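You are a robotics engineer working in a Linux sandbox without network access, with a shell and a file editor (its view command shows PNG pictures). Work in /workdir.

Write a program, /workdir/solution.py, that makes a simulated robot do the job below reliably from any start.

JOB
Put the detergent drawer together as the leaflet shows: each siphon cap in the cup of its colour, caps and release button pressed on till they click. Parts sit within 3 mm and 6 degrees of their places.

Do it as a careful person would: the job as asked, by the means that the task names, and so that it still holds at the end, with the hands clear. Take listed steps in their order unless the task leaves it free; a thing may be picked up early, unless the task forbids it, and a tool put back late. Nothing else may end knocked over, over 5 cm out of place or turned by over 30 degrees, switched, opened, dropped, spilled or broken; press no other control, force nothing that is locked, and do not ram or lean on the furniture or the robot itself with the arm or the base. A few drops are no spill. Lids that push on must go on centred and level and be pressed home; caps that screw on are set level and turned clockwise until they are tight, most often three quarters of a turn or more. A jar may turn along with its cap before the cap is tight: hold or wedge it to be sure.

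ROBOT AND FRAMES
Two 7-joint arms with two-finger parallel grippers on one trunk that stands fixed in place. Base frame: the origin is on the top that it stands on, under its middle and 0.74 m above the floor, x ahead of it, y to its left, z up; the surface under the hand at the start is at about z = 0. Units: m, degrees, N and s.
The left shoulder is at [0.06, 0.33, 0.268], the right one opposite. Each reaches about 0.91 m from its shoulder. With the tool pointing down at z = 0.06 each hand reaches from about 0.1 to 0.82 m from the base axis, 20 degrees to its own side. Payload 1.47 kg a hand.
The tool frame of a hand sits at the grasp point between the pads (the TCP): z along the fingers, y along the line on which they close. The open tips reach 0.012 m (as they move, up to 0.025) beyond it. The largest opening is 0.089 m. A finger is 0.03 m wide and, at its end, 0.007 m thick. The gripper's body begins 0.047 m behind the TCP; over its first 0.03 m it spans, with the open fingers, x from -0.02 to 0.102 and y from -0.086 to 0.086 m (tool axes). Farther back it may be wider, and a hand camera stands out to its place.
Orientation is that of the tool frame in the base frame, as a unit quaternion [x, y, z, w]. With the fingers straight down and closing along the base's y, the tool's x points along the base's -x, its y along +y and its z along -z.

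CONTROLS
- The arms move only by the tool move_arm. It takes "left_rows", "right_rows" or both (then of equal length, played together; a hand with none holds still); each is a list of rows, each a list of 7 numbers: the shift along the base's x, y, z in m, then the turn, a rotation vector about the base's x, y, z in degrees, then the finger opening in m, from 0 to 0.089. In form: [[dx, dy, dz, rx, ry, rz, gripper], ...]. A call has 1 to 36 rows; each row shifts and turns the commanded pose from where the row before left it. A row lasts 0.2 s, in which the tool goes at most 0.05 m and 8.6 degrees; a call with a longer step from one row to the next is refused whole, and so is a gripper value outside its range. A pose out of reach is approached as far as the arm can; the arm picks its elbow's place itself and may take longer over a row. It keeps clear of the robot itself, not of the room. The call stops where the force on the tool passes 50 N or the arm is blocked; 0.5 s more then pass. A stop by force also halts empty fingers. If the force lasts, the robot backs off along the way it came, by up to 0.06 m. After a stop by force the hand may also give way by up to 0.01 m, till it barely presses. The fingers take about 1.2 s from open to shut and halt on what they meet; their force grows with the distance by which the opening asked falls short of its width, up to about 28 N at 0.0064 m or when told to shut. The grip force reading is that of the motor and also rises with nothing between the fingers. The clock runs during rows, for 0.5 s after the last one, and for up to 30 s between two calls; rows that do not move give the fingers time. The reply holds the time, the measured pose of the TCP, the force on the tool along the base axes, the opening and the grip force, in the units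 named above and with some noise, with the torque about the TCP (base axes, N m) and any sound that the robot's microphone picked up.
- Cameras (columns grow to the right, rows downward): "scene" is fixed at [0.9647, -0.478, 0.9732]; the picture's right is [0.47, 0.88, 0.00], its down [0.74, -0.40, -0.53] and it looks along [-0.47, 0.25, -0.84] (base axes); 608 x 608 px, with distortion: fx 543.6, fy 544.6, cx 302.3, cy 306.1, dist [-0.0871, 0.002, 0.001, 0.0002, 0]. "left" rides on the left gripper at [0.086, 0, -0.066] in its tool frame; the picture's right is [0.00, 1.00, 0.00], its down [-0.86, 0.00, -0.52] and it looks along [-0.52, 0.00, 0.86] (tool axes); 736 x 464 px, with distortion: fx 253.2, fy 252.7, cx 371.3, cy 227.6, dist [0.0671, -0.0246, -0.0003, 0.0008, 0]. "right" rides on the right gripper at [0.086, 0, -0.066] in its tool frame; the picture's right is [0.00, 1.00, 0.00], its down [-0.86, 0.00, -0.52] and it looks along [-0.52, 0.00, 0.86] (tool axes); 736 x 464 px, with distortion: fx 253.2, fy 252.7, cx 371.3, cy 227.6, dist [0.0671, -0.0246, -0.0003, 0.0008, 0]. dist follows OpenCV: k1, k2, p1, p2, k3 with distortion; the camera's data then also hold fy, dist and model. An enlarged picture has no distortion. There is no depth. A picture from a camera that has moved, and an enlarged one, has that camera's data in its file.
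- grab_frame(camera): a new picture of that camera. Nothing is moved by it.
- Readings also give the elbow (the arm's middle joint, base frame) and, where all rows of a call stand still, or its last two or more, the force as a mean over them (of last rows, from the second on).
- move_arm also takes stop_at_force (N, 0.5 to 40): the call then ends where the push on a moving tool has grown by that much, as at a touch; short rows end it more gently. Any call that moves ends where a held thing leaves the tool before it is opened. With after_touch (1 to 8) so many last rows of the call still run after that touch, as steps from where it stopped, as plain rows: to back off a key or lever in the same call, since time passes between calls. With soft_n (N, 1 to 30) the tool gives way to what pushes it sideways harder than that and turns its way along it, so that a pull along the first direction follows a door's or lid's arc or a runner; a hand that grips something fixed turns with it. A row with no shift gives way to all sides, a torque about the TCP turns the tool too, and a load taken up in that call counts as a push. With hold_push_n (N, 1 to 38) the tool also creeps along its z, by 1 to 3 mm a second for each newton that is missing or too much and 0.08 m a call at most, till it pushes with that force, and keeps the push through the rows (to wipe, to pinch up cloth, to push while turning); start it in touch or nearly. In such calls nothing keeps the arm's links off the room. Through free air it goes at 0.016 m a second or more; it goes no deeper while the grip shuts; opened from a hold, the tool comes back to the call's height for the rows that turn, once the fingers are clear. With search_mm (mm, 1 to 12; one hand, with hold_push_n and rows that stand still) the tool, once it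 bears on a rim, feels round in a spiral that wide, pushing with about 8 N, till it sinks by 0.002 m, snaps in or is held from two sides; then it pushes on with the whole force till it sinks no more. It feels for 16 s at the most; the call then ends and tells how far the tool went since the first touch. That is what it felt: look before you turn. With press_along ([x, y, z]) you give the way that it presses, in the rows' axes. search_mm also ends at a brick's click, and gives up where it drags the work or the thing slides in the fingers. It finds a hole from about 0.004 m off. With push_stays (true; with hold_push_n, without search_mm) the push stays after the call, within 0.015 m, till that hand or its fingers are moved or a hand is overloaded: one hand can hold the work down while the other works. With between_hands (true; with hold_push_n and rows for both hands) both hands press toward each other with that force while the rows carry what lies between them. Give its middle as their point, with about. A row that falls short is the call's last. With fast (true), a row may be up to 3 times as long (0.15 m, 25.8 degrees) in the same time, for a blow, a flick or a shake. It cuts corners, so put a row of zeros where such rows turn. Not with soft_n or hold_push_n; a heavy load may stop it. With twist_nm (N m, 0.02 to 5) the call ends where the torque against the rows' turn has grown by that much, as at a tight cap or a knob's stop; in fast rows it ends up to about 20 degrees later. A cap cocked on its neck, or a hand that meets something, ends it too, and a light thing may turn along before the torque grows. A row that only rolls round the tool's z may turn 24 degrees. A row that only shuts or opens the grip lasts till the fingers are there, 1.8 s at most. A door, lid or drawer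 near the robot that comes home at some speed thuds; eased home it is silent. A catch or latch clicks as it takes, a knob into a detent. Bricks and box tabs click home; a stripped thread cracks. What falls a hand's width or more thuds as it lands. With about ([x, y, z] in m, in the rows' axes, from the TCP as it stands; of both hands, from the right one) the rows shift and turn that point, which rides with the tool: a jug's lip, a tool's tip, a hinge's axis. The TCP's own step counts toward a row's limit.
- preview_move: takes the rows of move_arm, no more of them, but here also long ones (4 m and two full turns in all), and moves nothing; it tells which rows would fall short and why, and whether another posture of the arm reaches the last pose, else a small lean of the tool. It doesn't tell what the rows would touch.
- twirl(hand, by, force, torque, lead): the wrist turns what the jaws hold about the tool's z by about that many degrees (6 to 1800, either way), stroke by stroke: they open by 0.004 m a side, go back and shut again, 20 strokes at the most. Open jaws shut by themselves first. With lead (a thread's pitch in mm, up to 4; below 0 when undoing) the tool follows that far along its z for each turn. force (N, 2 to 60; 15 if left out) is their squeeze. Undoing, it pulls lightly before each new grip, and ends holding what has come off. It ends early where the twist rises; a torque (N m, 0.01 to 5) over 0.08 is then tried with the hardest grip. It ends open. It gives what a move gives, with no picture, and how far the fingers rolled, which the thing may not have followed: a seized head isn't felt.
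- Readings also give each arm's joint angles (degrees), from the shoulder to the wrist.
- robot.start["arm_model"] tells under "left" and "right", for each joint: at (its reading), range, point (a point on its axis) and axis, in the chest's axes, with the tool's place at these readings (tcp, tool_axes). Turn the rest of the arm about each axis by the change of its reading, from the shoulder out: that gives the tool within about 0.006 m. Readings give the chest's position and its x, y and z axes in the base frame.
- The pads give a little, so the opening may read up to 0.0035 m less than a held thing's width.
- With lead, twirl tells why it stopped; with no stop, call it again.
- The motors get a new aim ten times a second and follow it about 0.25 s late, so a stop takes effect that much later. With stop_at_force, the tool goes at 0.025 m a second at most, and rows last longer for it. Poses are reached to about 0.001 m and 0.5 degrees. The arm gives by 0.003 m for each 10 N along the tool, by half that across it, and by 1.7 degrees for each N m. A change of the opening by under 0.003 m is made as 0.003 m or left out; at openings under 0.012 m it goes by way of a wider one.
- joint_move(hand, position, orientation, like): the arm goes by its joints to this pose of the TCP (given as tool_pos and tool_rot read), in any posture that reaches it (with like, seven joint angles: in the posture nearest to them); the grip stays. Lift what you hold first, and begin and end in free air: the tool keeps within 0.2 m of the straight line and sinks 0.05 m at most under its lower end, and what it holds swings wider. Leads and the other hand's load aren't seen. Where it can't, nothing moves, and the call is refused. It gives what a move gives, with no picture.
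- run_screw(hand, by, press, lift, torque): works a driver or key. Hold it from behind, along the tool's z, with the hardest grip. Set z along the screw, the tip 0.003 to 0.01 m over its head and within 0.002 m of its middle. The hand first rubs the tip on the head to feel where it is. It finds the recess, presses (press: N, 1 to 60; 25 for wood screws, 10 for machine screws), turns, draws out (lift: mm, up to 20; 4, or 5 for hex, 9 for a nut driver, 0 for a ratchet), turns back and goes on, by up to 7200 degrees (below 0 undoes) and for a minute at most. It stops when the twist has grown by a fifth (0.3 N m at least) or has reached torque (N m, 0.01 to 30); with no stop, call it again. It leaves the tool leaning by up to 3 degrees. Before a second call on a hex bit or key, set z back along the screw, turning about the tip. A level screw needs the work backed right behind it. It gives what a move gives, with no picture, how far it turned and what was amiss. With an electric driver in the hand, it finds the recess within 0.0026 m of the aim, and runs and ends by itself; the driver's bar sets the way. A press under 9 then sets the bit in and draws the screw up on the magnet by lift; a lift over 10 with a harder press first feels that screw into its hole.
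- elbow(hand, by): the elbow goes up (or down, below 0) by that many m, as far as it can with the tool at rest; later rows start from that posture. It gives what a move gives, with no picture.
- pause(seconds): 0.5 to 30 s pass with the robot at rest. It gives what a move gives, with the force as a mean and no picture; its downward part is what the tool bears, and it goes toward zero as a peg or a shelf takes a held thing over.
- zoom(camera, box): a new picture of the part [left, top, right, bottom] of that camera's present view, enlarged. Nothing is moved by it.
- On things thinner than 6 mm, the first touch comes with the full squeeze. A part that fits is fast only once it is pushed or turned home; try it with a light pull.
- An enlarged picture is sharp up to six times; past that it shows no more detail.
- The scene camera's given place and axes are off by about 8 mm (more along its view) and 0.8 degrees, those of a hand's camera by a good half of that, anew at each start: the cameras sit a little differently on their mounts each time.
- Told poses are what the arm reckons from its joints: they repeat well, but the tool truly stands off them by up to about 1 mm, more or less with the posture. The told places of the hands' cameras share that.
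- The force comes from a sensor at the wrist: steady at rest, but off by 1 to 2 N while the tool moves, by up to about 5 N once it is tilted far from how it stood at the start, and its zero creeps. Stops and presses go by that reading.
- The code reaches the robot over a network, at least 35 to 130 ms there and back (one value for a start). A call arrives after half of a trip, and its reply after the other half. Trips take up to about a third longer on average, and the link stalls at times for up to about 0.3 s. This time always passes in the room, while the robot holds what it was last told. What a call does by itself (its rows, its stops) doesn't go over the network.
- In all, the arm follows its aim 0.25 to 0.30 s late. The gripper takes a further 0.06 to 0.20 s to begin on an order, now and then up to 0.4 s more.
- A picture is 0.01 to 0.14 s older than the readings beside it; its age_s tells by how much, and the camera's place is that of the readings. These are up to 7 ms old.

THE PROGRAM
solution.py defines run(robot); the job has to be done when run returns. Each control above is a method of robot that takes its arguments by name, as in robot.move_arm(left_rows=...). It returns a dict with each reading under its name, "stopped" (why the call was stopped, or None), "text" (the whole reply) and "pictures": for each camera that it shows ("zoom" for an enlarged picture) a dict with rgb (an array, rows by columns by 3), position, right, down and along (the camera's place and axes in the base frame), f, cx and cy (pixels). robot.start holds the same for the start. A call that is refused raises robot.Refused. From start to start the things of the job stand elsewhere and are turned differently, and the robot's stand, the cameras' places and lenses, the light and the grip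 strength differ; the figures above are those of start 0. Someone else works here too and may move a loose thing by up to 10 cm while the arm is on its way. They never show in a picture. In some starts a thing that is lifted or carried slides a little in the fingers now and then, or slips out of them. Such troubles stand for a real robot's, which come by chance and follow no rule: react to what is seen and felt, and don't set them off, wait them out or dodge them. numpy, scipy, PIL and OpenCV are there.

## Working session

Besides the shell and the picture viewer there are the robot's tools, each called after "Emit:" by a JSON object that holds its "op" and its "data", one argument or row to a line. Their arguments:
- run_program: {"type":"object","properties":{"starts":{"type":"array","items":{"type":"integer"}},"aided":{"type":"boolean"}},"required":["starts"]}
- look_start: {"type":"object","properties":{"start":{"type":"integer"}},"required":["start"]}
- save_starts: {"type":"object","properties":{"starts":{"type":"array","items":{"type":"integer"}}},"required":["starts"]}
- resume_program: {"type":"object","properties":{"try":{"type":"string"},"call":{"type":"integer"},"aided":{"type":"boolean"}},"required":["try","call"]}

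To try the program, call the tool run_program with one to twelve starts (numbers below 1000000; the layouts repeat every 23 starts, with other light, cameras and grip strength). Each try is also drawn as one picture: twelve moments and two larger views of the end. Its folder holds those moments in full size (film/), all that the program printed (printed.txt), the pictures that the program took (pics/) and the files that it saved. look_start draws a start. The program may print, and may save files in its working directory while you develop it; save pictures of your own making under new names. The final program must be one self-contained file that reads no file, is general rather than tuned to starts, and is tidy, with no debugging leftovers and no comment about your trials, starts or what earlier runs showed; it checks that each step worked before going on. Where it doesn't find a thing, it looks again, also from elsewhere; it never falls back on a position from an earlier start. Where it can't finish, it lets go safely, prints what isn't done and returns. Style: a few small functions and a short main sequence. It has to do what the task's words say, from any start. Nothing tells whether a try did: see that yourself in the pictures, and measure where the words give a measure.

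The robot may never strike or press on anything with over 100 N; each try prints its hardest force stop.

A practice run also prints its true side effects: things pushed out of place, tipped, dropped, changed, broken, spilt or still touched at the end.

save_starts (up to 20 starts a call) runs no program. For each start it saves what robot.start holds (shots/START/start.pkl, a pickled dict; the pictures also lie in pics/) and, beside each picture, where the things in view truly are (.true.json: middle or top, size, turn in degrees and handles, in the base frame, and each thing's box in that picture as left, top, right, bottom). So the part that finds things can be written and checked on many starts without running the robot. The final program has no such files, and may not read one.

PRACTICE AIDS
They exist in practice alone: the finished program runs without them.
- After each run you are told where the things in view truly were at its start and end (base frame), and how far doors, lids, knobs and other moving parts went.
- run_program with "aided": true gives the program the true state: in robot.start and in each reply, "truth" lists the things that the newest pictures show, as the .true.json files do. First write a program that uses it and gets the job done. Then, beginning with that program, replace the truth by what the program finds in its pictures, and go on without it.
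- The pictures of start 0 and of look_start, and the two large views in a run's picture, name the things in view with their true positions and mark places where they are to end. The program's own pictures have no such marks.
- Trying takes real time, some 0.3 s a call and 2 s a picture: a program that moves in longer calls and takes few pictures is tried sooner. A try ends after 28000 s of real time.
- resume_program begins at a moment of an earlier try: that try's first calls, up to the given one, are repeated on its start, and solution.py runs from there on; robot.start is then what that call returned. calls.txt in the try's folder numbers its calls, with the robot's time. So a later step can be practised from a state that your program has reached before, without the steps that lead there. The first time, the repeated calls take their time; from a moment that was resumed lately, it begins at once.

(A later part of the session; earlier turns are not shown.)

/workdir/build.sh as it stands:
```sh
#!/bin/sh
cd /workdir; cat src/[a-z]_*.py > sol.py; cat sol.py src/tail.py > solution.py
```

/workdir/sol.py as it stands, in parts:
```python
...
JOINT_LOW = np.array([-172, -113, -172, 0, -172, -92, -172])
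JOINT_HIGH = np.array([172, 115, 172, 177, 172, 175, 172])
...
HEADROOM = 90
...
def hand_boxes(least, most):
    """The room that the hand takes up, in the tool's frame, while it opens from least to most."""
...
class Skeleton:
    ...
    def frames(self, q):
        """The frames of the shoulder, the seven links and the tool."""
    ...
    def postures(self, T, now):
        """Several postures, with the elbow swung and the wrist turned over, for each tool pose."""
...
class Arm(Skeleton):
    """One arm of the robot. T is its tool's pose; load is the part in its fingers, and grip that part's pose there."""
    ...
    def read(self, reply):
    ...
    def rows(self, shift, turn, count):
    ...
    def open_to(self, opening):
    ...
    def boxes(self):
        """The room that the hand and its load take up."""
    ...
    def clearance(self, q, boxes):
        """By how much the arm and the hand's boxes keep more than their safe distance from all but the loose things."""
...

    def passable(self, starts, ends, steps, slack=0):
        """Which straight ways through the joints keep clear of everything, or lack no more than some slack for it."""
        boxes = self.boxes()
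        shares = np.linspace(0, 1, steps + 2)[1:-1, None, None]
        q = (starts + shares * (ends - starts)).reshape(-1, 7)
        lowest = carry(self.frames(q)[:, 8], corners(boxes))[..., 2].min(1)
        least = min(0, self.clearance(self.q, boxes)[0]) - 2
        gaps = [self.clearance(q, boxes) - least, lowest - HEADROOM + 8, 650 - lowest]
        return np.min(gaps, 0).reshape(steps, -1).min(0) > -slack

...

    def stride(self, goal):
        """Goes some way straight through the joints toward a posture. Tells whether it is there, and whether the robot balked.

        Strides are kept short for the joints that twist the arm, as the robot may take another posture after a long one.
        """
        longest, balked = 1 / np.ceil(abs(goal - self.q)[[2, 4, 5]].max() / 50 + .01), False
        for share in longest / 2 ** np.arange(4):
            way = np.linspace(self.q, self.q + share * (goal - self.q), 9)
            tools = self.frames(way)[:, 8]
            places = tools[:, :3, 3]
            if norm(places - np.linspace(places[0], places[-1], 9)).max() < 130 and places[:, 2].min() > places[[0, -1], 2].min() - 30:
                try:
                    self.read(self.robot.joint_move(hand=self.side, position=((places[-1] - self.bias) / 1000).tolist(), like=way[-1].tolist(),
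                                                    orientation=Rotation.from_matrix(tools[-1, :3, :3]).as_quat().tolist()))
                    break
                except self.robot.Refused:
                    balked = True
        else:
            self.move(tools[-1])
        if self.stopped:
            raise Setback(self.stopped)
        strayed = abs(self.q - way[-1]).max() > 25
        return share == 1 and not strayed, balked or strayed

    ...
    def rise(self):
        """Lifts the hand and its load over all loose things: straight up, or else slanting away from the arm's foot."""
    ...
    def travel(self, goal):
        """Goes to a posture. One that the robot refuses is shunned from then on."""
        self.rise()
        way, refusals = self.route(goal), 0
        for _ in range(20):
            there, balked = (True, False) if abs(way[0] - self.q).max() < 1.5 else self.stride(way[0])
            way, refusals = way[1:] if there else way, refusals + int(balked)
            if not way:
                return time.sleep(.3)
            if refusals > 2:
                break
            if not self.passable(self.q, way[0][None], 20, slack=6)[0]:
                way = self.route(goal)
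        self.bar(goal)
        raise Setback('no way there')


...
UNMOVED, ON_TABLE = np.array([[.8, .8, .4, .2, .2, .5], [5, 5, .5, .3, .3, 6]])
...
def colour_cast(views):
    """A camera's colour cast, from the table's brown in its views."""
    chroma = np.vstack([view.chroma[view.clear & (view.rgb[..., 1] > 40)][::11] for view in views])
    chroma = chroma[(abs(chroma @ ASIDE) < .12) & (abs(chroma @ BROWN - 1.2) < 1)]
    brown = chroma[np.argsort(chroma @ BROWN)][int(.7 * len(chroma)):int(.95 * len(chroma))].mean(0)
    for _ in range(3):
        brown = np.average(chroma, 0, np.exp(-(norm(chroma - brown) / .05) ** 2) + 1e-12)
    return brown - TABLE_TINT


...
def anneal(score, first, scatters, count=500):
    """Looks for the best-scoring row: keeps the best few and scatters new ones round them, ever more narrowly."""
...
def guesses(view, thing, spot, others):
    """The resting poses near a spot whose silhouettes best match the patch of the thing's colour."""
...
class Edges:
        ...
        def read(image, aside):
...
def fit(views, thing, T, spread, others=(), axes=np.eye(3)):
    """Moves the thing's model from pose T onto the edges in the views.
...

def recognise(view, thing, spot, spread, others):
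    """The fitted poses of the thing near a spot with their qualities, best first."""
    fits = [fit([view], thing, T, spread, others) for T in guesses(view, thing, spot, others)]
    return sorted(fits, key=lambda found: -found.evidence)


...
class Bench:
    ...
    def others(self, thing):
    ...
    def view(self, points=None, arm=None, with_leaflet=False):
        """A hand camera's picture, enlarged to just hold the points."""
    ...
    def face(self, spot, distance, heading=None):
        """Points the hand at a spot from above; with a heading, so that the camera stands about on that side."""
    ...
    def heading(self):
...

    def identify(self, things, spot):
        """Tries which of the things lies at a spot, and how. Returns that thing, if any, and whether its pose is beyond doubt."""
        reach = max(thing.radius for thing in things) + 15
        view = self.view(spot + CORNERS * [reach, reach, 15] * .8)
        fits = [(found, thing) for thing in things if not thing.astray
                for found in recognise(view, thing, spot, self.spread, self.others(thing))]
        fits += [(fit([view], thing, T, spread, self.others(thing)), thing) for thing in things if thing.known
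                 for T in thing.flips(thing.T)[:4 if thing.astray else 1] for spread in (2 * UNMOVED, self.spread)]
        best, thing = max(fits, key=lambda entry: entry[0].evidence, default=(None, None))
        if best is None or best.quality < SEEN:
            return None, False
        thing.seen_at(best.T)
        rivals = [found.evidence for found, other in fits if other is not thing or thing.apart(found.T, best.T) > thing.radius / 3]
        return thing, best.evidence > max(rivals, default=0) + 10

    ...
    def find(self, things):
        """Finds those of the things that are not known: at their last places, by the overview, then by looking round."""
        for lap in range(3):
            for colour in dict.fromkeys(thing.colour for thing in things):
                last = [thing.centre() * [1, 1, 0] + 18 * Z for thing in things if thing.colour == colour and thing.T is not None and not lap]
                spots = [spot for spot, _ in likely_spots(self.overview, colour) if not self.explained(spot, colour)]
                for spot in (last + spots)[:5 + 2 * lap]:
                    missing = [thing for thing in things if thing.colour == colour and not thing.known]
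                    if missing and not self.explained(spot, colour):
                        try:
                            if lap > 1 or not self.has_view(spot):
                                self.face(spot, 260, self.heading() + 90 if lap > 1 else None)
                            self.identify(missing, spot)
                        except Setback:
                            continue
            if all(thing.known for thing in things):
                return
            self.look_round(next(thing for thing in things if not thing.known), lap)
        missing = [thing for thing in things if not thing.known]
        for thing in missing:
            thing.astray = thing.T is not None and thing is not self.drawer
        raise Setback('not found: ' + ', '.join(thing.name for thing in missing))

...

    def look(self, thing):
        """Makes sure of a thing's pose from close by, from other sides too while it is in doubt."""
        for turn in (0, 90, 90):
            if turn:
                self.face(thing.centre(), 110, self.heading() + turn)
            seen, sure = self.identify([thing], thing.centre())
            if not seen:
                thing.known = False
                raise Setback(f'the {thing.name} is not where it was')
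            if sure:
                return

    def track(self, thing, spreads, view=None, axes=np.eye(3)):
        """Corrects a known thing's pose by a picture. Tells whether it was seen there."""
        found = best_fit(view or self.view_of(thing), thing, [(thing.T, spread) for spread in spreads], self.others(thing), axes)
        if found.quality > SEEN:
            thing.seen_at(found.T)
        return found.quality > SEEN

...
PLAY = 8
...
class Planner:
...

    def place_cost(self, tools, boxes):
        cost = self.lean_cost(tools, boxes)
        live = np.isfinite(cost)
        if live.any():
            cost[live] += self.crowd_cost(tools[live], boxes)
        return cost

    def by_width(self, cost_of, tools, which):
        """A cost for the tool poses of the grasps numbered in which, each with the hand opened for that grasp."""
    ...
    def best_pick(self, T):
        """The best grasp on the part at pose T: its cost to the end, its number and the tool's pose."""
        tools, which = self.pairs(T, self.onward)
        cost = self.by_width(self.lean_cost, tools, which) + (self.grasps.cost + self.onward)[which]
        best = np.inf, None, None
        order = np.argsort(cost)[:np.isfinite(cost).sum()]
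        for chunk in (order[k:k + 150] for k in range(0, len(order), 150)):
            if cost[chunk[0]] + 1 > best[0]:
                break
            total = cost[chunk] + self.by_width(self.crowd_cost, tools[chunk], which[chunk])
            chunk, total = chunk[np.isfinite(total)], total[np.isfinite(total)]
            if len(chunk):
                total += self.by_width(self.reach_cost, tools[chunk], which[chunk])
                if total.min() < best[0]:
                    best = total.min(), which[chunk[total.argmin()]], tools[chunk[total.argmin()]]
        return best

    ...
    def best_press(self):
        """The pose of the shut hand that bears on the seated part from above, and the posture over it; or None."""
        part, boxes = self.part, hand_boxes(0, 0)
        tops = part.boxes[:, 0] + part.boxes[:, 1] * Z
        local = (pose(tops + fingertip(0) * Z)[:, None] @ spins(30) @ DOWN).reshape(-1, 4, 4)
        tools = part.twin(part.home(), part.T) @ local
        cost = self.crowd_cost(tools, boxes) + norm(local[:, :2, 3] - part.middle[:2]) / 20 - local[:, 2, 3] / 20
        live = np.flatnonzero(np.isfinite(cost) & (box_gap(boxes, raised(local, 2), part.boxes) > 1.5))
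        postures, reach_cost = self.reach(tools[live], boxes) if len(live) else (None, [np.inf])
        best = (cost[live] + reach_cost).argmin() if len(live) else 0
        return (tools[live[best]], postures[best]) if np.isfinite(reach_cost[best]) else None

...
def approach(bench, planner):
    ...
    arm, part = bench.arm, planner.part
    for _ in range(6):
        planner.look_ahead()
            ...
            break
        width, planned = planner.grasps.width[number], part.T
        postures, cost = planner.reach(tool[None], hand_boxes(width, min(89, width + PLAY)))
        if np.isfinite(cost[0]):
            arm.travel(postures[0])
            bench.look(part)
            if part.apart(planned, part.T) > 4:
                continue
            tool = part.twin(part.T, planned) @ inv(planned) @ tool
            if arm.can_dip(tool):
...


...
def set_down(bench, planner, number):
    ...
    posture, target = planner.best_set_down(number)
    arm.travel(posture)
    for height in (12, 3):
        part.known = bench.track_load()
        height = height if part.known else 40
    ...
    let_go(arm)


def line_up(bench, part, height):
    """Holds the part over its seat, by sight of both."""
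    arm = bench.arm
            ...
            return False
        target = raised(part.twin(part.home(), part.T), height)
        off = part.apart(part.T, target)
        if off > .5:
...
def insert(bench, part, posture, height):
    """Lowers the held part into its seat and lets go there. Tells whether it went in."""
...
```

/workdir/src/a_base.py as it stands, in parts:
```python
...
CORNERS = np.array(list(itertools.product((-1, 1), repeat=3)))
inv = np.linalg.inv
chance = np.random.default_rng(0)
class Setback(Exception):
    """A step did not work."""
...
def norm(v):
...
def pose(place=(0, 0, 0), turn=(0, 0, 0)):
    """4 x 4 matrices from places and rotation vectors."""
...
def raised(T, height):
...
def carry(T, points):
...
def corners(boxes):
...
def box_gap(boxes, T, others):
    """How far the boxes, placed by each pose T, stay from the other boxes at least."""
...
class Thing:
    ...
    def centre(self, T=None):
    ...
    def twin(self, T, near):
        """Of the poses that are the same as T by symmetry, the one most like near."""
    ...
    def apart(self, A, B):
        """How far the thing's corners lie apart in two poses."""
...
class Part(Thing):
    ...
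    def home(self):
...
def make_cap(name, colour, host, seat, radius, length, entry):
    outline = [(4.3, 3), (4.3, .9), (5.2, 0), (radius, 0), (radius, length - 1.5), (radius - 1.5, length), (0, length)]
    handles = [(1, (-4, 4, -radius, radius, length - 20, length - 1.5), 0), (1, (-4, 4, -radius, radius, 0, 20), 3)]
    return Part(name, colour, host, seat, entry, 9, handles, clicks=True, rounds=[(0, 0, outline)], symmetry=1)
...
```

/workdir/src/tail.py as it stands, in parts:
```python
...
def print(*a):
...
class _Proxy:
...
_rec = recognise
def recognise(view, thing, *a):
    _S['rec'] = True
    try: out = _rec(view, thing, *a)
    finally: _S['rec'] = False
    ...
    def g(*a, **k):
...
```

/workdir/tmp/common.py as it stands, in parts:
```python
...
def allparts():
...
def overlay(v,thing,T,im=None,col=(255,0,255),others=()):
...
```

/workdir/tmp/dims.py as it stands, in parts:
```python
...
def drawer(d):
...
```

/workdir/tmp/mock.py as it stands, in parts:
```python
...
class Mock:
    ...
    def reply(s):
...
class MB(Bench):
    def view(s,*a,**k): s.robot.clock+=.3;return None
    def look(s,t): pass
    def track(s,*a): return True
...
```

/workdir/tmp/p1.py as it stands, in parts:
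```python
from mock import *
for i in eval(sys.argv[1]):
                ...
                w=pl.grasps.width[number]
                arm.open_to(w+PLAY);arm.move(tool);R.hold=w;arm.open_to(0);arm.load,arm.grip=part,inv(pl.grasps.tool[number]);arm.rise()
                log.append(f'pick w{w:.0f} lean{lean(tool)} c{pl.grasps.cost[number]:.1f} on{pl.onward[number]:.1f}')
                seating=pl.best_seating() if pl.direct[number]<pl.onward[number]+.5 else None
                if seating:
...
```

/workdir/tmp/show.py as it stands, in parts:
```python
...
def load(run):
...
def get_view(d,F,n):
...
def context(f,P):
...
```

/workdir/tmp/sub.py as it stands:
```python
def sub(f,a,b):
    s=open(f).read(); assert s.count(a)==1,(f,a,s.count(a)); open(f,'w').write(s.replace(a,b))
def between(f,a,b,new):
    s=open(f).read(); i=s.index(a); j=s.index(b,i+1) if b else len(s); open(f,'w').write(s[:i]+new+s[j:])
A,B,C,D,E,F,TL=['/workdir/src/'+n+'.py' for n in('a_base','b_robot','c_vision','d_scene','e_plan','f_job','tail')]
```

```bash
cd /workdir && grep -n "zoom" runs/025_start8/log.txt | awk -F'[][ ]+' '$2==534||$2==545||$2==562||$2==547||$2==540' | cut -c1-80; python3 - <<'E'
import sys;sys.path.insert(0,'tmp')
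from show import *
import re
d,F=load('025_start8');P=allparts()
pics={v['call']:n for n,v in F['views'].items()}
ims=[]
for c in (562,545):
    n=pics[c];v=get_view(d,F,n);fs=[f for f in F['fits'] if f['pic']==n and f['name']=='front']
    im=np.ascontiguousarray(v.raw.copy());t,o=context(fs[0],P);overlay(v,t,fs[0]['out'][0],im,(255,0,255),o)
    ims.append(np.hstack([v.raw,im]))
cv2.imwrite('tmp/v.png',np.vstack(ims)[...,::-1])
E
```

```text
1139:[ 534   914 2552]  zoom right pic 173 [ 82   0 656 362]
1149:[ 540   928 2592]  zoom right pic 174 [ 83   0 657 362]
1161:[ 545   933 2604]  zoom right pic 176 [127   0 617 309]
1171:[ 547   935 2609]  zoom right pic 177 [140   0 600 290]
1207:[ 562   950 2651]  zoom right pic 183 [ 82   0 658 363]
```

View /workdir/tmp/v.png

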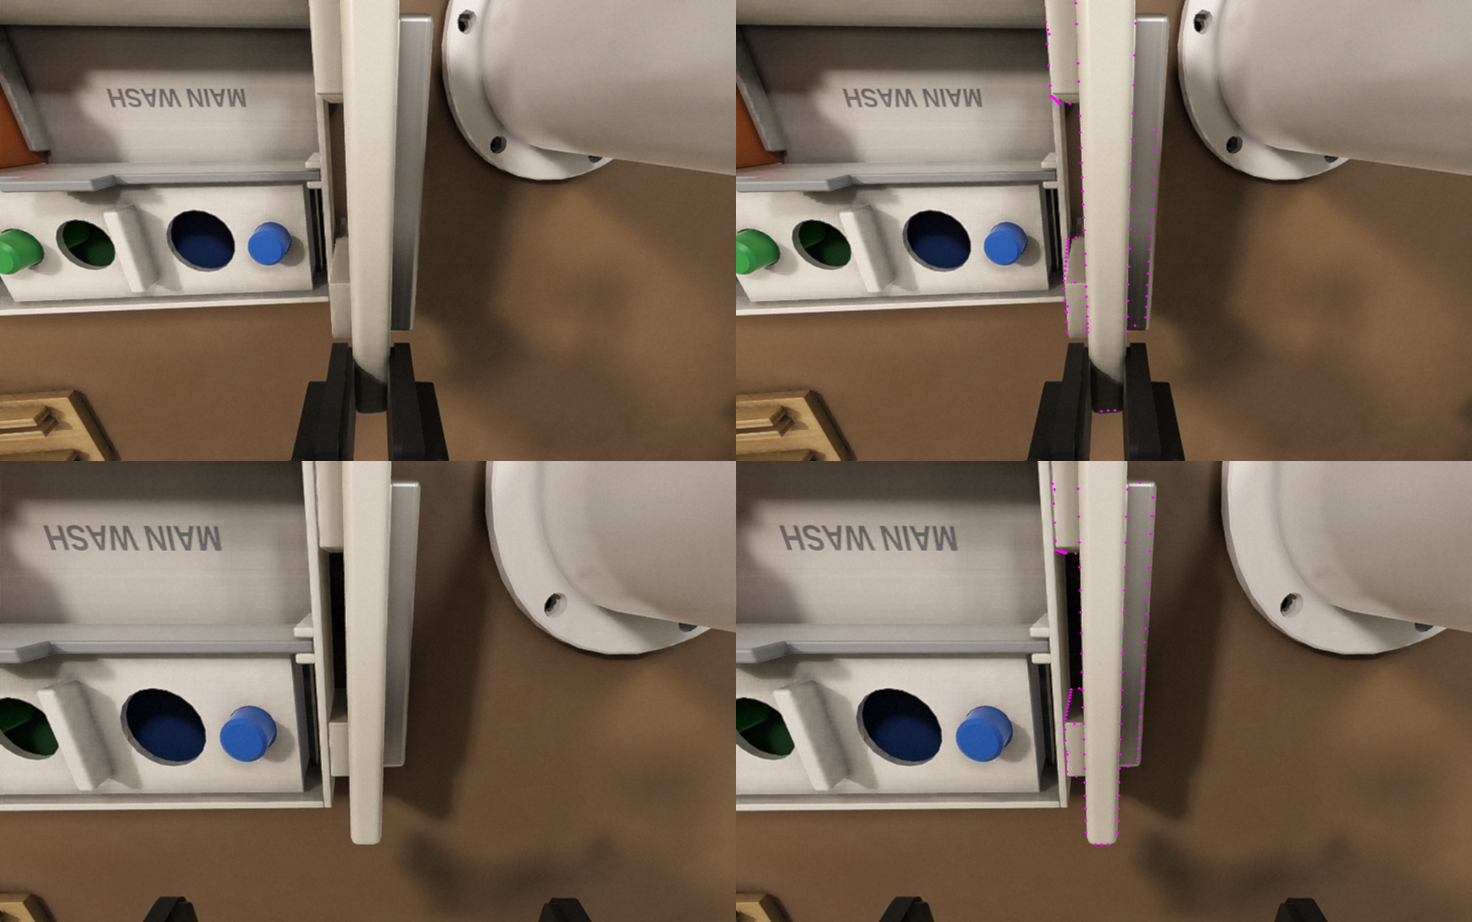

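```bash
cd /workdir && cat > tmp/e.py <<'E'
from sub import *
# caps can be held end to end
sub(A,"(1, (-4, 4, -radius, radius, 0, 20), 3)]","(1, (-4, 4, -radius, radius, 0, 20), 3),\n               (2, (-6, 6, -6, 6, 0, length), 4)]")
# arrival in another posture
sub(B,"        return share == 1 and not strayed, balked or strayed","        return share == 1 and not (strayed and self.clearance(self.q, self.boxes())[0] < 0), balked or strayed")
# several views
sub(C,'''def recognise(view, thing, spot, spread, others):
    """The fitted poses of the thing near a spot with their qualities, best first."""
    fits = [fit([view], thing, T, spread, others) for T in guesses(view, thing, spot, others)]''','''def recognise(views, thing, spot, spread, others):
    """The fitted poses of the thing near a spot with their qualities, best first."""
    fits = [fit(views, thing, T, spread, others) for T in guesses(views[-1], thing, spot, others)]''')
between(D,"    def identify(","        best, thing = max(",'''    def identify(self, things, spot, views):
        """Adds a view of a spot to the views, and tries which of the things lies there and how.

        Returns that thing, if any, and whether its pose is beyond doubt.
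        """
        reach = max(thing.radius for thing in things) + 15
        views.append(self.view(spot + CORNERS * [reach, reach, 15] * .8))
        fits = [(found, thing) for thing in things if not thing.astray
                for found in recognise(views, thing, spot, self.spread, self.others(thing))]
        fits += [(fit(views, thing, thing.T, spread, self.others(thing)), thing) for thing in things if thing.known
                 for spread in (2 * UNMOVED, self.spread)]
''')
sub(D,"self.identify(missing, spot)","self.identify(missing, spot, [])")
between(D,"    def look(self","    def track(self",'''    def look(self, thing):
        """Makes sure of a thing's pose from close by, from other sides too while it is in doubt. Tells whether the hand stayed."""
        views = []
        for turn in (0, 90, 90):
            if turn:
                self.face(thing.centre(), 110, self.heading() + turn)
            seen, sure = self.identify([thing], thing.centre(), views)
            if not seen:
                thing.known = False
                raise Setback(f'the {thing.name} is not where it was')
            if sure:
                break
        return len(views) == 1

''')
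sub(F,"            bench.look(part)\n            if part.apart(planned, part.T) > 4:\n                continue\n","            stayed = bench.look(part)\n            if part.apart(planned, part.T) > 4:\n                continue\n            if not stayed:\n                arm.travel(postures[0])\n")
sub(TL,'''def recognise(view, thing, *a):
    _S['rec'] = True
    try: out = _rec(view, thing, *a)''','''def recognise(views, thing, *a):
    _S['rec'] = True; view = views[-1]
    try: out = _rec(views, thing, *a)''')
# overhang
sub(E,'''    def place_cost(self''','''    def overhang_cost(self, tools, which):
        """Infinite for the grasps where the part itself is in the way of the hand coming straight down."""
        def blocked(local, boxes):
            return np.where(box_gap(boxes, local, self.part.boxes) > 0, 0, np.inf)

        into_part = self.grasps.tool[which] @ inv(tools)
        return sum(self.by_width(blocked, into_part @ raised(tools, height), which) for height in (9, 20, 35))

    def place_cost(self''')
sub(E,"total = cost[chunk] + self.by_width(self.crowd_cost, tools[chunk], which[chunk])","total = cost[chunk] + self.by_width(self.crowd_cost, tools[chunk], which[chunk]) + self.overhang_cost(tools[chunk], which[chunk])")
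# more places to press
sub(E,"        tops = part.boxes[:, 0] + part.boxes[:, 1] * Z\n","        tops = (part.boxes[:, 0] + part.boxes[:, 1] * np.array([Z, Z + .7 * Y, Z - .7 * Y])[:1 if part.clicks else 3, None]).reshape(-1, 3)\n")
# retries start a little aside
sub(F,'''def line_up(bench, part, height):
    """Holds the part over its seat, by sight of both."""''','''def line_up(bench, part, offset):
    """Holds the part at an offset from its seat, by sight of both."""''')
sub(F,"target = raised(part.twin(part.home(), part.T), height)\n        off","target = pose(offset) @ part.twin(part.home(), part.T)\n        off")
sub(F,'''    for _ in range(3):
        if not line_up(bench, part, part.entry + 4):''','''    for aside in (0 * Y, Y, -Y):
        if not line_up(bench, part, bench.drawer.T[:3, :3] @ aside + (part.entry + 4) * Z):''')
E
python3 tmp/e.py; ./build.sh; rm tmp/drops.txt; (timeout 500 python3 tmp/p1.py "[8,4]" | cut -c1-190 > tmp/o1.txt &  timeout 500 python3 tmp/p1.py "[21,12]" | cut -c1-190; wait; cat tmp/o1.txt)
```

```text
== layout 21 right drawer [ 253.52 -411.83] idle [276.51 205.   380.  ] [ 20.27 -43.01   5.61 127.48   3.84  95.38 -95.26]
  divider    cpu  2.1 t  23 jm2 pick w32 lean15 c2.2 on1.8 | seat h0 lean15 | press [-0.  0. 81.]
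  flap       cpu  2.8 t  21 jm2 pick w24 lean15 c2.2 on3.0 | seat h6 lean15 | press [-0.  0. 79.]
  blue cup   cpu  1.1 t  28 jm2 pick w8 lean0 c2.4 on1.2 | seat h0 lean0 | press [-24.   0.  51.]
  green cup  cpu  1.2 t  29 jm4 pick w8 lean0 c1.9 on9.9 | seat h0 lean0 | press [13.  0. 51.]
  blue cap   cpu 11.5 t  39 jm6 pick w16 lean45 c1.9 on9.0 | down lean45 [ 350. -600.] | pick w16 lean0 c1.8 on1.4 | seat h0 lean0 | press [ 0.  0. 69.]
  green cap  cpu 18.9 t  63 jm11 pick w16 lean0 c1.7 on22.0 | down lean0 [ 400. -650.] | pick w16 lean45 c1.8 on17.3 | down lean45 [ 400. -650.] | pick w16 lean0 c1.5 on8.6 | seat h0 lean0 |
  cover      cpu  4.0 t  52 jm13 pick w6 lean30 c1.5 on12.0 | down lean30 [ 425. -625.] | pick w6 lean0 c1.2 on8.7 | seat h0 lean0 | press [ 4.  0. 43.]
  button     cpu 21.6 t  65 jm14 pick w18 lean30 c1.9 on30.8 | down lean30 [ 375. -250.] | pick w18 lean45 c3.7 on18.6 | down lean45 [ 375. -250.] | pick w18 lean0 c1.8 on10.1 | seat h3 lean
  front      cpu  1.2 t  26 jm4 pick w19 lean0 c1.9 on3.3 | seat h6 lean0 | press [-6.  0. 83.]
   !! row short left [456.38 -78.39 450.22] [  44.53   41.24    6.74   18.39   -5.19  120.1  -132.92]
== layout 12 right drawer [ 480.15 -256.97] idle [363.11 505.   380.  ] [  15.89  -30.11  -32.67  114.49  -15.72   91.47 -163.55]
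  divider    cpu  1.6 t  23 jm2 pick w32 lean0 c2.3 on0.5 | seat h0 lean0 | press [ 0.  0. 81.]
  flap       cpu  2.8 t  21 jm2 pick w24 lean0 c2.0 on1.5 | seat h6 lean0 | press [ 0. -0. 79.]
  blue cup   cpu  1.2 t  25 jm2 pick w3 lean0 c1.7 on0.7 | seat h0 lean0 | press [-24.  -0.  51.]
  green cup  cpu  1.2 t  25 jm3 pick w3 lean0 c3.2 on1.9 | seat h9 lean0 | press [13.  0. 51.]
  blue cap   cpu 12.6 t  41 jm6 pick w16 lean45 c1.9 on7.3 | down lean45 [375. -75.] | pick w16 lean0 c1.5 on0.9 | seat h0 lean0 | press [ 0. -0. 69.]
  green cap  cpu 12.2 t  39 jm5 pick w16 lean45 c1.9 on7.1 | down lean45 [200.  75.] | pick w16 lean0 c1.5 on1.0 | seat h0 lean0 | press [-0.  0. 69.]
  cover      cpu  1.1 t  19 jm2 pick w6 lean0 c1.2 on0.6 | seat h0 lean0 | press [ 4.  0. 43.]
  button     cpu 16.6 t  38 jm6 pick w18 lean45 c3.8 on7.7 | down lean45 [ 450. -475.] | pick w18 lean0 c1.8 on1.2 | seat h3 lean0 | press [-0.  0. 51.]
  front      cpu  1.8 t  23 jm2 pick w19 lean0 c1.9 on1.7 | seat h6 lean0 | press [-6.  0. 83.]
== layout 8 right drawer [ 227.11 -476.8 ] idle [-243.11  155.    380.  ] [ 104.11  -30.11   32.67  114.49   15.72   91.47 -106.45]
  divider    cpu  2.1 t  24 jm3 pick w32 lean0 c2.3 on1.3 | seat h0 lean0 | press [ 0. -0. 81.]
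  flap       cpu  2.9 t  21 jm2 pick w24 lean0 c2.0 on2.0 | seat h6 lean0 | press [ 0.  0. 79.]
  blue cup   cpu  1.2 t  30 jm4 pick w3 lean0 c1.7 on2.3 | seat h0 lean0 | press [-24.   0.  51.]
  green cup  cpu  1.2 t  31 jm4 pick w8 lean0 c1.9 on2.6 | seat h0 lean0 | press [26.  0. 57.]
  blue cap   cpu 11.8 t  45 jm10 pick w16 lean45 c1.9 on15.4 | down lean45 [ 375. -625.] | pick w16 lean0 c1.8 on9.0 | seat h3 lean0 | press [ 0.  0. 69.]
  green cap  cpu 13.4 t  45 jm8 pick w16 lean45 c1.9 on8.8 | down lean45 [ 375. -625.] | pick w16 lean0 c1.5 on1.5 | seat h3 lean0 | press [ 0.  0. 69.]
  cover      cpu  1.0 t  24 jm2 pick w6 lean0 c1.2 on1.9 | seat h0 lean0 | press [ 4.  0. 43.]
  button     cpu 12.3 t  37 jm6 pick w18 lean45 c3.8 on8.1 | down lean45 [ 400. -300.] | pick w18 lean0 c1.8 on1.2 | seat h3 lean0 | press [ 0. -0. 51.]
  front      cpu 12.1 t  18 jm7 pick w19 lean15 c1.1 on16.1 | FAIL no way there
== layout 4 right drawer [ 272.44 -500.67] idle [-243.11  155.    380.  ] [ 104.11  -30.11   32.67  114.49   15.72   91.47 -106.45]
  divider    cpu  2.0 t  23 jm2 pick w32 lean0 c2.3 on0.7 | seat h0 lean0 | press [ 0. -0. 81.]
  flap       cpu  3.1 t  21 jm2 pick w24 lean0 c2.0 on1.5 | seat h6 lean0 | press [ 0.  0. 79.]
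  blue cup   cpu  1.2 t  28 jm2 pick w3 lean0 c1.7 on1.9 | seat h0 lean0 | press [38.  0. 57.]
  green cup  cpu  1.2 t  27 jm2 pick w8 lean0 c1.9 on1.3 | seat h0 lean0 | press [13.  0. 51.]
  blue cap   cpu 12.2 t  42 jm7 pick w16 lean45 c1.9 on15.2 | down lean45 [ 375. -350.] | pick w16 lean0 c1.5 on8.7 | seat h0 lean0 | press [-0.  0. 69.]
  green cap  cpu 21.3 t  61 jm12 pick w16 lean0 c1.7 on15.3 | down lean0 [ 500. -525.] | pick w16 lean45 c1.8 on9.4 | down lean45 [ 475. -550.] | pick w16 lean0 c1.5 on1.4 | seat h0 lean0 | 
  cover      cpu  4.0 t  42 jm7 pick w6 lean30 c1.5 on6.3 | down lean30 [ 500. -550.] | pick w6 lean0 c1.2 on1.4 | seat h0 lean0 | press [ 4.  0. 43.]
  button     cpu 14.8 t  40 jm8 pick w18 lean45 c3.8 on7.8 | down lean45 [150. 125.] | pick w18 lean0 c1.8 on1.4 | seat h3 lean0 | press [ 0. -0. 51.]
  front      cpu 21.7 t  79 jm26 pick w19 lean15 c1.1 on8.0 | down lean15 [175. 200.] | pick w12 lean0 c3.1 on2.4 | seat h3 lean0 | press [ -6. -49.  83.]
```

```bash
cd /workdir && cat > tmp/e.py <<'E'
from sub import *
between(B,"    def passable(self","    def stride(self",'''    def shortfall(self, starts, ends, steps):
        """By how much each straight way through the joints comes too near to something, or too low or high."""
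        boxes = self.boxes()
        shares = np.linspace(0, 1, steps + 1)[1:, None, None]
        q = (starts + shares * (ends - starts)).reshape(-1, 7)
        lowest = carry(self.frames(q)[:, 8], corners(boxes))[..., 2].min(1)
        least = min(0, self.clearance(self.q, boxes)[0]) - 2
        gaps = [self.clearance(q, boxes) - least, lowest - HEADROOM + 8, 600 - lowest]
        return -np.min(gaps, 0).reshape(steps, -1).min(0, initial=0)

    def route(self, goal):
        """Postures that lead to the goal round all obstacles."""
        def legs(rows):
            vias = np.clip(rows.reshape(-1, 2, 7), JOINT_LOW + 5, JOINT_HIGH - 5)
            ways = np.concatenate([np.tile(self.q, (len(vias), 1, 1)), vias, np.tile(goal, (len(vias), 1, 1))], 1)
            return ways[:, :-1].reshape(-1, 7), ways[:, 1:].reshape(-1, 7)

        def score(rows, stage):
            starts, ends = legs(rows)
            return -(norm(ends - starts) + 10 * self.shortfall(starts, ends, 4 + 2 * stage)).reshape(-1, 3).sum(1)

        if not self.shortfall(self.q, goal[None], 40)[0]:
            return [goal]
        for spread in (10, 20, 30, 45):
            first = np.linspace(self.q, goal, 4)[1:3].ravel() + chance.normal(size=(200, 14)) * spread * chance.uniform(.2, 1.5, (200, 1))
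            starts, ends = legs(anneal(score, first, [np.eye(14) * spread * k for k in (.7, .5, .35, .25, .15)], 80))
            if self.shortfall(starts, ends, 30).max() < 3:
                skips = self.shortfall(starts[:2], ends[1:], 40)
                return list(np.delete(ends, skips.argmin(), 0) if skips.min() == 0 else ends)
        raise Setback('no way there')

''')
sub(B,"if not self.passable(self.q, way[0][None], 20, slack=6)[0]:","if self.shortfall(self.q, way[0][None], 20)[0] > 7:")
sub(F,"        width, planned = planner.grasps.width[number], part.T\n        postures, cost = planner.reach(tool[None], hand_boxes(width, min(89, width + PLAY)))\n        if np.isfinite(cost[0]):\n",
"        width, planned = planner.grasps.width[number], part.T\n        postures, cost = planner.reach(tool[None], hand_boxes(width, min(89, width + PLAY)))\n        if np.isfinite(cost[0]):\n            if arm.clearance(postures, arm.boxes())[0] < 5:\n                arm.open_to(width + PLAY)\n")
sub(F,"    arm.travel(posture)\n    arm.opening = 0\n","    arm.open_to(0)\n    arm.travel(posture)\n")
E
python3 tmp/e.py; ./build.sh; sed -i 's/def look(s,t): pass/def look(s,t): return True/' tmp/mock.py; (timeout 500 python3 tmp/p1.py "[8,4]" | cut -c1-190 > tmp/o1.txt &  timeout 500 python3 tmp/p1.py "[21,0]" | cut -c1-190; wait; cat tmp/o1.txt) | cut -c1-130
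```

```text
== layout 21 right drawer [ 253.52 -411.83] idle [276.51 205.   380.  ] [ 20.27 -43.01   5.61 127.48   3.84  95.38 -95.26]
  divider    cpu  2.3 t  23 jm2 pick w32 lean15 c2.2 on1.8 | seat h0 lean15 | press [-0.  0. 81.]
  flap       cpu  3.1 t  21 jm2 pick w24 lean15 c2.2 on3.0 | seat h6 lean15 | press [-0.  0. 79.]
  blue cup   cpu  1.3 t  28 jm2 pick w8 lean0 c2.4 on1.2 | seat h0 lean0 | press [-24.   0.  51.]
  green cup  cpu  1.4 t  29 jm4 pick w8 lean0 c1.9 on9.9 | seat h0 lean0 | press [13.  0. 51.]
  blue cap   cpu 16.2 t  40 jm7 pick w16 lean45 c1.9 on9.0 | down lean45 [ 350. -600.] | pick w16 lean0 c1.8 on1.4 | seat h0 lean0
  green cap  cpu 25.3 t  63 jm11 pick w16 lean0 c1.7 on22.0 | down lean0 [ 400. -650.] | pick w16 lean45 c1.8 on17.3 | down lean45
  cover      cpu 24.4 t  14 jm5 pick w6 lean30 c1.5 on12.0 | FAIL no way there
  button     cpu 25.7 t   8 jm1 pick w18 lean30 c1.9 on26.2 | FAIL no way there
  front      cpu  2.0 t  22 jm2 pick w19 lean0 c1.9 on1.9 | seat h6 lean0 | press [-6.  0. 83.]
== layout 0 right drawer [ 370.71 -257.2 ] idle [363.11 505.   380.  ] [  15.89  -30.11  -32.67  114.49  -15.72   91.47 -163.55]
  divider    cpu  2.2 t  25 jm2 pick w32 lean15 c2.5 on1.6 | seat h0 lean15 | press [-0. -0. 81.]
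  flap       cpu  3.1 t  21 jm2 pick w24 lean15 c2.2 on2.5 | seat h6 lean15 | press [ 0.  0. 79.]
  blue cup   cpu  1.5 t  26 jm2 pick w3 lean0 c1.7 on0.7 | seat h0 lean0 | press [-24.   0.  51.]
  green cup  cpu  1.5 t  25 jm2 pick w8 lean0 c1.9 on1.3 | seat h0 lean0 | press [13.  0. 51.]
  blue cap   cpu 16.3 t  40 jm7 pick w16 lean45 c1.9 on7.1 | down lean45 [ 525. -375.] | pick w16 lean0 c1.5 on1.0 | seat h0 lean0
  green cap  cpu 23.8 t   7 jm1 pick w16 lean30 c2.1 on15.0 | FAIL no way there
  cover      cpu  1.0 t  20 jm2 pick w6 lean0 c1.2 on0.6 | seat h0 lean0 | press [ 4.  0. 43.]
  button     cpu 17.2 t  38 jm7 pick w18 lean45 c3.8 on8.3 | down lean45 [ 450. -475.] | pick w18 lean0 c1.8 on1.8 | seat h3 lean0
  front      cpu  1.6 t  23 jm2 pick w19 lean0 c1.9 on1.8 | seat h6 lean0 | press [-6. -0. 83.]
== layout 8 right drawer [ 227.11 -476.8 ] idle [-243.11  155.    380.  ] [ 104.11  -30.11   32.67  114.49   15.72   91.47 -106.45
  divider    cpu  2.8 t  24 jm3 pick w32 lean0 c2.3 on1.3 | seat h0 lean0 | press [ 0. -0. 81.]
  flap       cpu  4.0 t  21 jm2 pick w24 lean0 c2.0 on2.0 | seat h6 lean0 | press [ 0.  0. 79.]
  blue cup   cpu  1.6 t  30 jm4 pick w3 lean0 c1.7 on2.3 | seat h0 lean0 | press [-24.   0.  51.]
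  green cup  cpu  1.7 t  31 jm4 pick w8 lean0 c1.9 on2.6 | seat h0 lean0 | press [26.  0. 57.]
  blue cap   cpu 22.4 t  45 jm10 pick w16 lean45 c1.9 on15.4 | down lean45 [ 375. -625.] | pick w16 lean0 c1.8 on9.0 | seat h3 lea
  green cap  cpu 21.9 t  45 jm8 pick w16 lean45 c1.9 on8.8 | down lean45 [ 375. -625.] | pick w16 lean0 c1.5 on1.5 | seat h3 lean0
  cover      cpu  1.3 t  24 jm2 pick w6 lean0 c1.2 on1.9 | seat h0 lean0 | press [ 4.  0. 43.]
  button     cpu 19.2 t  37 jm6 pick w18 lean45 c3.8 on8.1 | down lean45 [ 400. -300.] | pick w18 lean0 c1.8 on1.2 | seat h3 lean0
  front      cpu 18.7 t   7 jm1 pick w19 lean15 c1.1 on16.1 | FAIL no way there
== layout 4 right drawer [ 272.44 -500.67] idle [-243.11  155.    380.  ] [ 104.11  -30.11   32.67  114.49   15.72   91.47 -106.45
  divider    cpu  2.1 t  23 jm2 pick w32 lean0 c2.3 on0.7 | seat h0 lean0 | press [ 0. -0. 81.]
  flap       cpu  3.2 t  21 jm2 pick w24 lean0 c2.0 on1.5 | seat h6 lean0 | press [ 0.  0. 79.]
  blue cup   cpu  1.1 t  28 jm2 pick w3 lean0 c1.7 on1.9 | seat h0 lean0 | press [38.  0. 57.]
  green cup  cpu  1.2 t  27 jm2 pick w8 lean0 c1.9 on1.3 | seat h0 lean0 | press [13.  0. 51.]
  blue cap   cpu 15.9 t  42 jm7 pick w16 lean45 c1.9 on15.2 | down lean45 [ 375. -350.] | pick w16 lean0 c1.5 on8.7 | seat h0 lean
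  green cap  cpu 23.6 t  60 jm11 pick w16 lean0 c1.7 on15.3 | down lean0 [ 500. -525.] | pick w16 lean45 c1.8 on9.4 | down lean45 
  cover      cpu 17.6 t   7 jm1 pick w6 lean30 c1.5 on6.3 | FAIL no way there
  button     cpu 23.0 t  40 jm7 pick w18 lean45 c3.8 on7.6 | down lean45 [150. 125.] | pick w18 lean0 c1.8 on1.8 | seat h3 lean0 |
  front      cpu 20.2 t  10 jm2 pick w19 lean15 c1.1 on8.2 | FAIL no way there
```

```bash
cd /workdir && cat > tmp/p2.py <<'E'
import mock,copy
from mock import *
ro=Arm.route;CASES=[]
def route(s,goal):
    direct=not s.shortfall(s.q,goal[None],40)[0]
    if not direct:
        st=lambda a:{k:copy.deepcopy(v) for k,v in vars(a).items() if k in('T','q','width','grip','room','side')}
        CASES.append((st(s),st(s.other),s.load.name if s.load else None,goal));pickle.dump(CASES,open(f'tmp/cases{os.getpid()}.pkl','wb'))
    return [goal]
Arm.route=route
def travel(s,goal):
    s.rise();s.route(goal);s.robot.q[s.side]=goal;s.read(s.robot.reply())
Arm.travel=travel
exec(open('tmp/p1.py').read().replace('from mock import *',''))
E
rm -f tmp/cases*.pkl; (timeout 560 python3 tmp/p2.py "[8,4,5,2,3]" >/dev/null &  timeout 560 python3 tmp/p2.py "[21,0,11,17,20]" >/dev/null; wait)
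cat > tmp/p3.py <<'E'
from mock import *
P=allparts();R=Mock(0)
CASES=[c for f in sorted(glob.glob('tmp/cases*.pkl')) for c in pickle.load(open(f,'rb'))]
def case(c):
    a,o,load,goal=c;A=Arm(R,a['side']);O=Arm(R,o['side']);vars(A).update(a);vars(O).update(o);A.other=O;A.load=P.get(load);return A,goal
if __name__=='__main__':
  for i,c in enumerate(CASES):
    A,goal=case(c);b=A.boxes();q=np.array([A.q,goal]);g=A.clearance(q,b)
    print(i,c[2],A.q.astype(int),goal.astype(int),'clear',g.astype(int),A.gaps.argmin(0),'low',carry(A.frames(q)[:,8],corners(b))[...,2].min(1).astype(int),'direct',A.shortfall(A.q,goal[None],40).astype(int))
E
python3 tmp/p3.py | sed 's/  */ /g' | head -90
```

```text
0 None [ 44 14 8 61 -2 103 -128] [ 104 -30 32 114 15 91 -106] clear [92 61] [6 6] low [437 368] direct [74]
1 blue cap [ 8 -23 -10 163 89 19 63] [ -9 50 -45 76 16 107 153] clear [ 49 133] [1 3] low [89 81] direct [18]
2 None [ -9 51 -45 77 16 106 153] [-43 0 0 133 0 46 121] clear [124 152] [3 1] low [ 99 123] direct [11]
3 green cap [ -38 11 11 122 26 83 -150] [ -7 37 -28 91 -8 92 -34] clear [147 133] [3 3] low [90 82] direct [23]
4 None [ -7 37 -28 91 -7 91 -34] [-43 0 0 133 0 46 -58] clear [124 152] [3 1] low [ 99 123] direct [1]
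5 button [ 47 21 -39 114 0 91 160] [-20 21 13 111 11 89 19] clear [63 89] [4 5] low [89 80] direct [15]
6 front [ 32 -46 17 157 16 82 11] [ 76 12 -13 114 18 61 53] clear [58 75] [2 5] low [90 54] direct [27]
7 front [ 77 4 0 124 0 51 77] [ 59 -45 -39 158 149 -62 7] clear [98 13] [2 2] low [89 90] direct [37]
8 None [ 43 14 9 62 -2 103 -128] [ 104 -30 32 114 15 91 -106] clear [91 60] [6 6] low [438 368] direct [74]
9 blue cap [ -22 -8 -6 147 48 64 -135] [ 2 18 -17 114 15 92 8] clear [90 84] [5 5] low [90 82] direct [1]
10 green cap [ 3 8 -9 130 -58 54 125] [-46 57 35 57 -19 116 15] clear [ 95 132] [4 3] low [89 81] direct [15]
11 cover [ 14 -37 31 158 12 84 -16] [-50 25 13 101 18 72 44] clear [ 41 153] [2 3] low [90 67] direct [14]
12 button [ 32 -21 -14 160 37 68 -138] [ 80 49 -12 64 16 110 7] clear [94 38] [1 6] low [90 80] direct [19]
13 button [ 78 6 0 126 0 46 18] [ 6 -21 -34 152 -16 46 -3] clear [ 85 116] [5 1] low [89 90] direct [34]
14 front [ 72 -51 16 161 25 79 45] [ 83 22 -12 100 21 64 60] clear [31 58] [2 2] low [90 55] direct [40]
15 front [ 98 16 -15 108 5 56 80] [ -32 -57 -32 165 -28 70 -119] clear [11 65] [2 2] low [89 90] direct [118]
16 blue cap [ 27 -42 4 166 12 84 14] [ 51 -1 1 140 38 52 55] clear [34 66] [2 2] low [90 70] direct [11]
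17 None [ 51 -1 1 140 38 52 55] [ 90 9 -2 128 -40 72 140] clear [67 16] [2 0] low [101 115] direct [16]
18 blue cap [ 90 8 -2 127 -40 73 140] [ 41 5 0 134 46 67 41] clear [16 64] [0 5] low [90 82] direct [32]
19 green cap [-52 25 -5 104 54 65 57] [ -4 47 -34 75 -1 99 142] clear [147 133] [3 3] low [89 81] direct [42]
20 None [ -4 48 -33 76 0 98 142] [-38 7 0 124 0 48 126] clear [124 153] [3 3] low [ 99 123] direct [4]
21 None [ -9 -23 0 160 0 43 21] [ 68 6 9 153 146 -61 -13] clear [97 5] [1 2] low [103 115] direct [3]
22 button [ 68 6 10 153 146 -61 -14] [ 18 9 -6 128 29 80 25] clear [ 39 106] [2 5] low [90 81] direct [62]
23 blue cap [-35 -48 30 165 17 89 -15] [-55 -1 7 137 21 68 29] clear [ 18 145] [2 1] low [90 70] direct [11]
24 None [-55 -1 8 137 21 68 29] [-20 -24 9 164 -60 47 124] clear [145 84] [1 1] low [101 115] direct [5]
25 green cap [ 28 12 -4 121 -41 72 -43] [ -70 13 15 122 21 83 -153] clear [ 59 133] [5 3] low [89 81] direct [24]
26 cover [122 -30 -34 160 157 -48 125] [-16 -21 49 150 22 46 -21] clear [16 85] [2 1] low [90 90] direct [2]
27 button [ 49 -21 -10 163 59 48 -126] [ 74 21 -23 112 21 92 10] clear [62 53] [1 5] low [90 80] direct [1]
28 flap [ 82 -12 -16 140 13 56 66] [ 36 -42 -27 160 -16 75 13] clear [20 87] [2 2] low [90 76] direct [5]
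29 blue cup [ 125 -57 -38 164 -23 82 -140] [ 43 2 15 133 -22 38 75] clear [18 51] [2 5] low [90 70] direct [12]
30 blue cup [ 49 12 0 117 0 49 139] [ 33 -45 -38 164 -31 58 10] clear [21 87] [5 1] low [89 90] direct [16]
31 green cap [ 40 -11 -4 148 25 81 25] [ 75 4 -2 134 -32 77 150] clear [ 86 104] [2 2] low [89 81] direct [12]
32 button [-34 6 2 132 61 52 53] [ -38 11 2 128 53 60 -132] clear [140 125] [3 3] low [89 80] direct [1]
33 blue cap [-88 -22 22 156 -2 88 -14] [ -71 14 6 121 34 76 -143] clear [ 20 133] [2 3] low [90 81] direct [0]
34 green cap [ -54 -3 0 144 78 36 -120] [-37 42 -27 80 36 104 18] clear [133 132] [1 3] low [89 81] direct [0]
35 None [ 47 -37 -49 160 144 -52 -86] [ 84 -47 42 163 15 84 -34] clear [36 38] [2 2] low [103 116] direct [40]
36 cover [ 84 -49 41 162 15 87 -35] [-12 30 -21 96 -5 81 -31] clear [ 13 153] [2 3] low [90 67] direct [26]
37 button [ 74 -67 -59 165 -27 87 65] [ 25 1 -21 134 17 70 23] clear [ 46 119] [2 5] low [90 78] direct [3]
38 None [ 25 1 -22 134 17 70 23] [ 29 -32 9 171 -63 40 118] clear [94 65] [5 1] low [101 115] direct [0]
39 button [ 26 -31 11 171 -63 39 118] [-21 16 20 119 15 85 23] clear [ 63 104] [1 5] low [90 80] direct [20]
40 blue cap [ -27 68 9 30 24 112 -130] [ 24 31 -15 96 -25 84 -40] clear [71 82] [4 4] low [89 82] direct [30]
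41 green cap [-32 -38 6 164 19 80 24] [ 5 1 28 134 16 70 25] clear [55 83] [2 4] low [90 70] direct [11]
42 None [ 5 1 28 134 16 70 25] [ 56 -29 8 169 -67 38 118] clear [83 61] [4 6] low [101 115] direct [4]
43 button [ 1 33 -13 90 -13 96 -26] [ -43 33 12 93 13 93 -154] clear [83 70] [4 4] low [89 81] direct [15]
44 None [ 35 21 9 51 -3 107 -136] [ 104 -30 32 114 15 91 -106] clear [93 81] [6 0] low [438 368] direct [79]
45 blue cap [ 41 6 2 131 47 67 44] [104 43 -41 87 7 100 150] clear [65 60] [5 0] low [89 82] direct [30]
46 None [104 43 -40 87 7 99 150] [ 64 -3 0 136 0 46 94] clear [58 95] [0 2] low [ 99 123] direct [13]
47 green cap [-15 29 3 99 -56 59 116] [-46 57 35 56 -19 117 15] clear [147 133] [3 3] low [89 82] direct [26]
48 cover [113 -46 -15 167 -19 72 159] [ 2 -5 -23 140 -16 55 140] clear [ 49 140] [2 1] low [90 76] direct [5]
49 None [ 60 -41 -40 165 -32 53 -84] [-44 -52 65 160 17 90 131] clear [85 7] [1 2] low [103 115] direct [1]
50 button [-44 -51 64 160 17 90 132] [ 6 3 0 136 -36 73 147] clear [ 9 126] [2 3] low [90 77] direct [4]
51 None [ 6 3 0 136 -36 73 148] [-39 -9 -7 150 47 64 42] clear [123 122] [3 1] low [ 99 115] direct [25]
52 button [-39 -8 -7 150 47 64 42] [ -38 -7 -7 150 48 63 -138] clear [122 121] [1 1] low [90 80] direct [1]
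53 None [ 47 14 3 61 0 103 -128] [ 104 -30 32 114 15 91 -106] clear [90 56] [6 7] low [437 368] direct [74]
54 blue cap [ 21 8 -1 128 -45 69 136] [-41 41 39 88 -4 98 30] clear [84 77] [4 5] low [89 81] direct [30]
55 None [-40 42 39 88 -4 97 30] [ -2 -1 0 135 0 46 12] clear [59 98] [5 5] low [ 99 123] direct [2]
56 green cap [-59 15 5 119 50 62 52] [ -4 47 -34 75 -1 99 142] clear [147 133] [3 3] low [89 81] direct [41]
57 None [ -4 48 -33 76 0 98 142] [-38 7 0 124 0 48 126] clear [124 153] [3 3] low [ 99 123] direct [4]
58 button [ 68 -54 -74 153 -19 88 -124] [ 66 24 -3 106 3 94 1] clear [61 80] [2 2] low [90 80] direct [1]
59 None [ 46 44 4 12 -3 122 -132] [115 -27 25 114 11 90 -11] clear [130 69] [6 2] low [431 368] direct [85]
60 green cup [-15 53 4 54 -11 59 32] [ 3 -9 9 143 -17 50 114] clear [153 118] [3 5] low [89 76] direct [5]
61 blue cap [ 49 4 -8 131 28 82 27] [ 37 0 -3 139 42 69 -142] clear [71 92] [2 2] low [89 82] direct [0]
62 green cap [-16 13 -4 121 -43 70 134] [-63 47 25 71 -3 106 21] clear [147 133] [3 3] low [90 81] direct [18]
63 cover [ 16 -42 40 159 23 72 -24] [ 46 -13 9 147 -7 57 -29] clear [68 94] [1 2] low [90 76] direct [5]
64 button [ 35 -21 8 158 -11 86 -15] [ -19 7 5 132 30 77 -151] clear [ 37 125] [2 3] low [90 81] direct [2]
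65 None [ 48 -39 -47 161 144 -53 -88] [ 71 -44 20 166 28 68 -140] clear [28 18] [2 2] low [ 90 106] direct [7]
66 front [ 70 -49 17 160 24 79 -138] [ 54 -18 -10 147 8 61 -140] clear [27 91] [2 2] low [90 55] direct [26]
```

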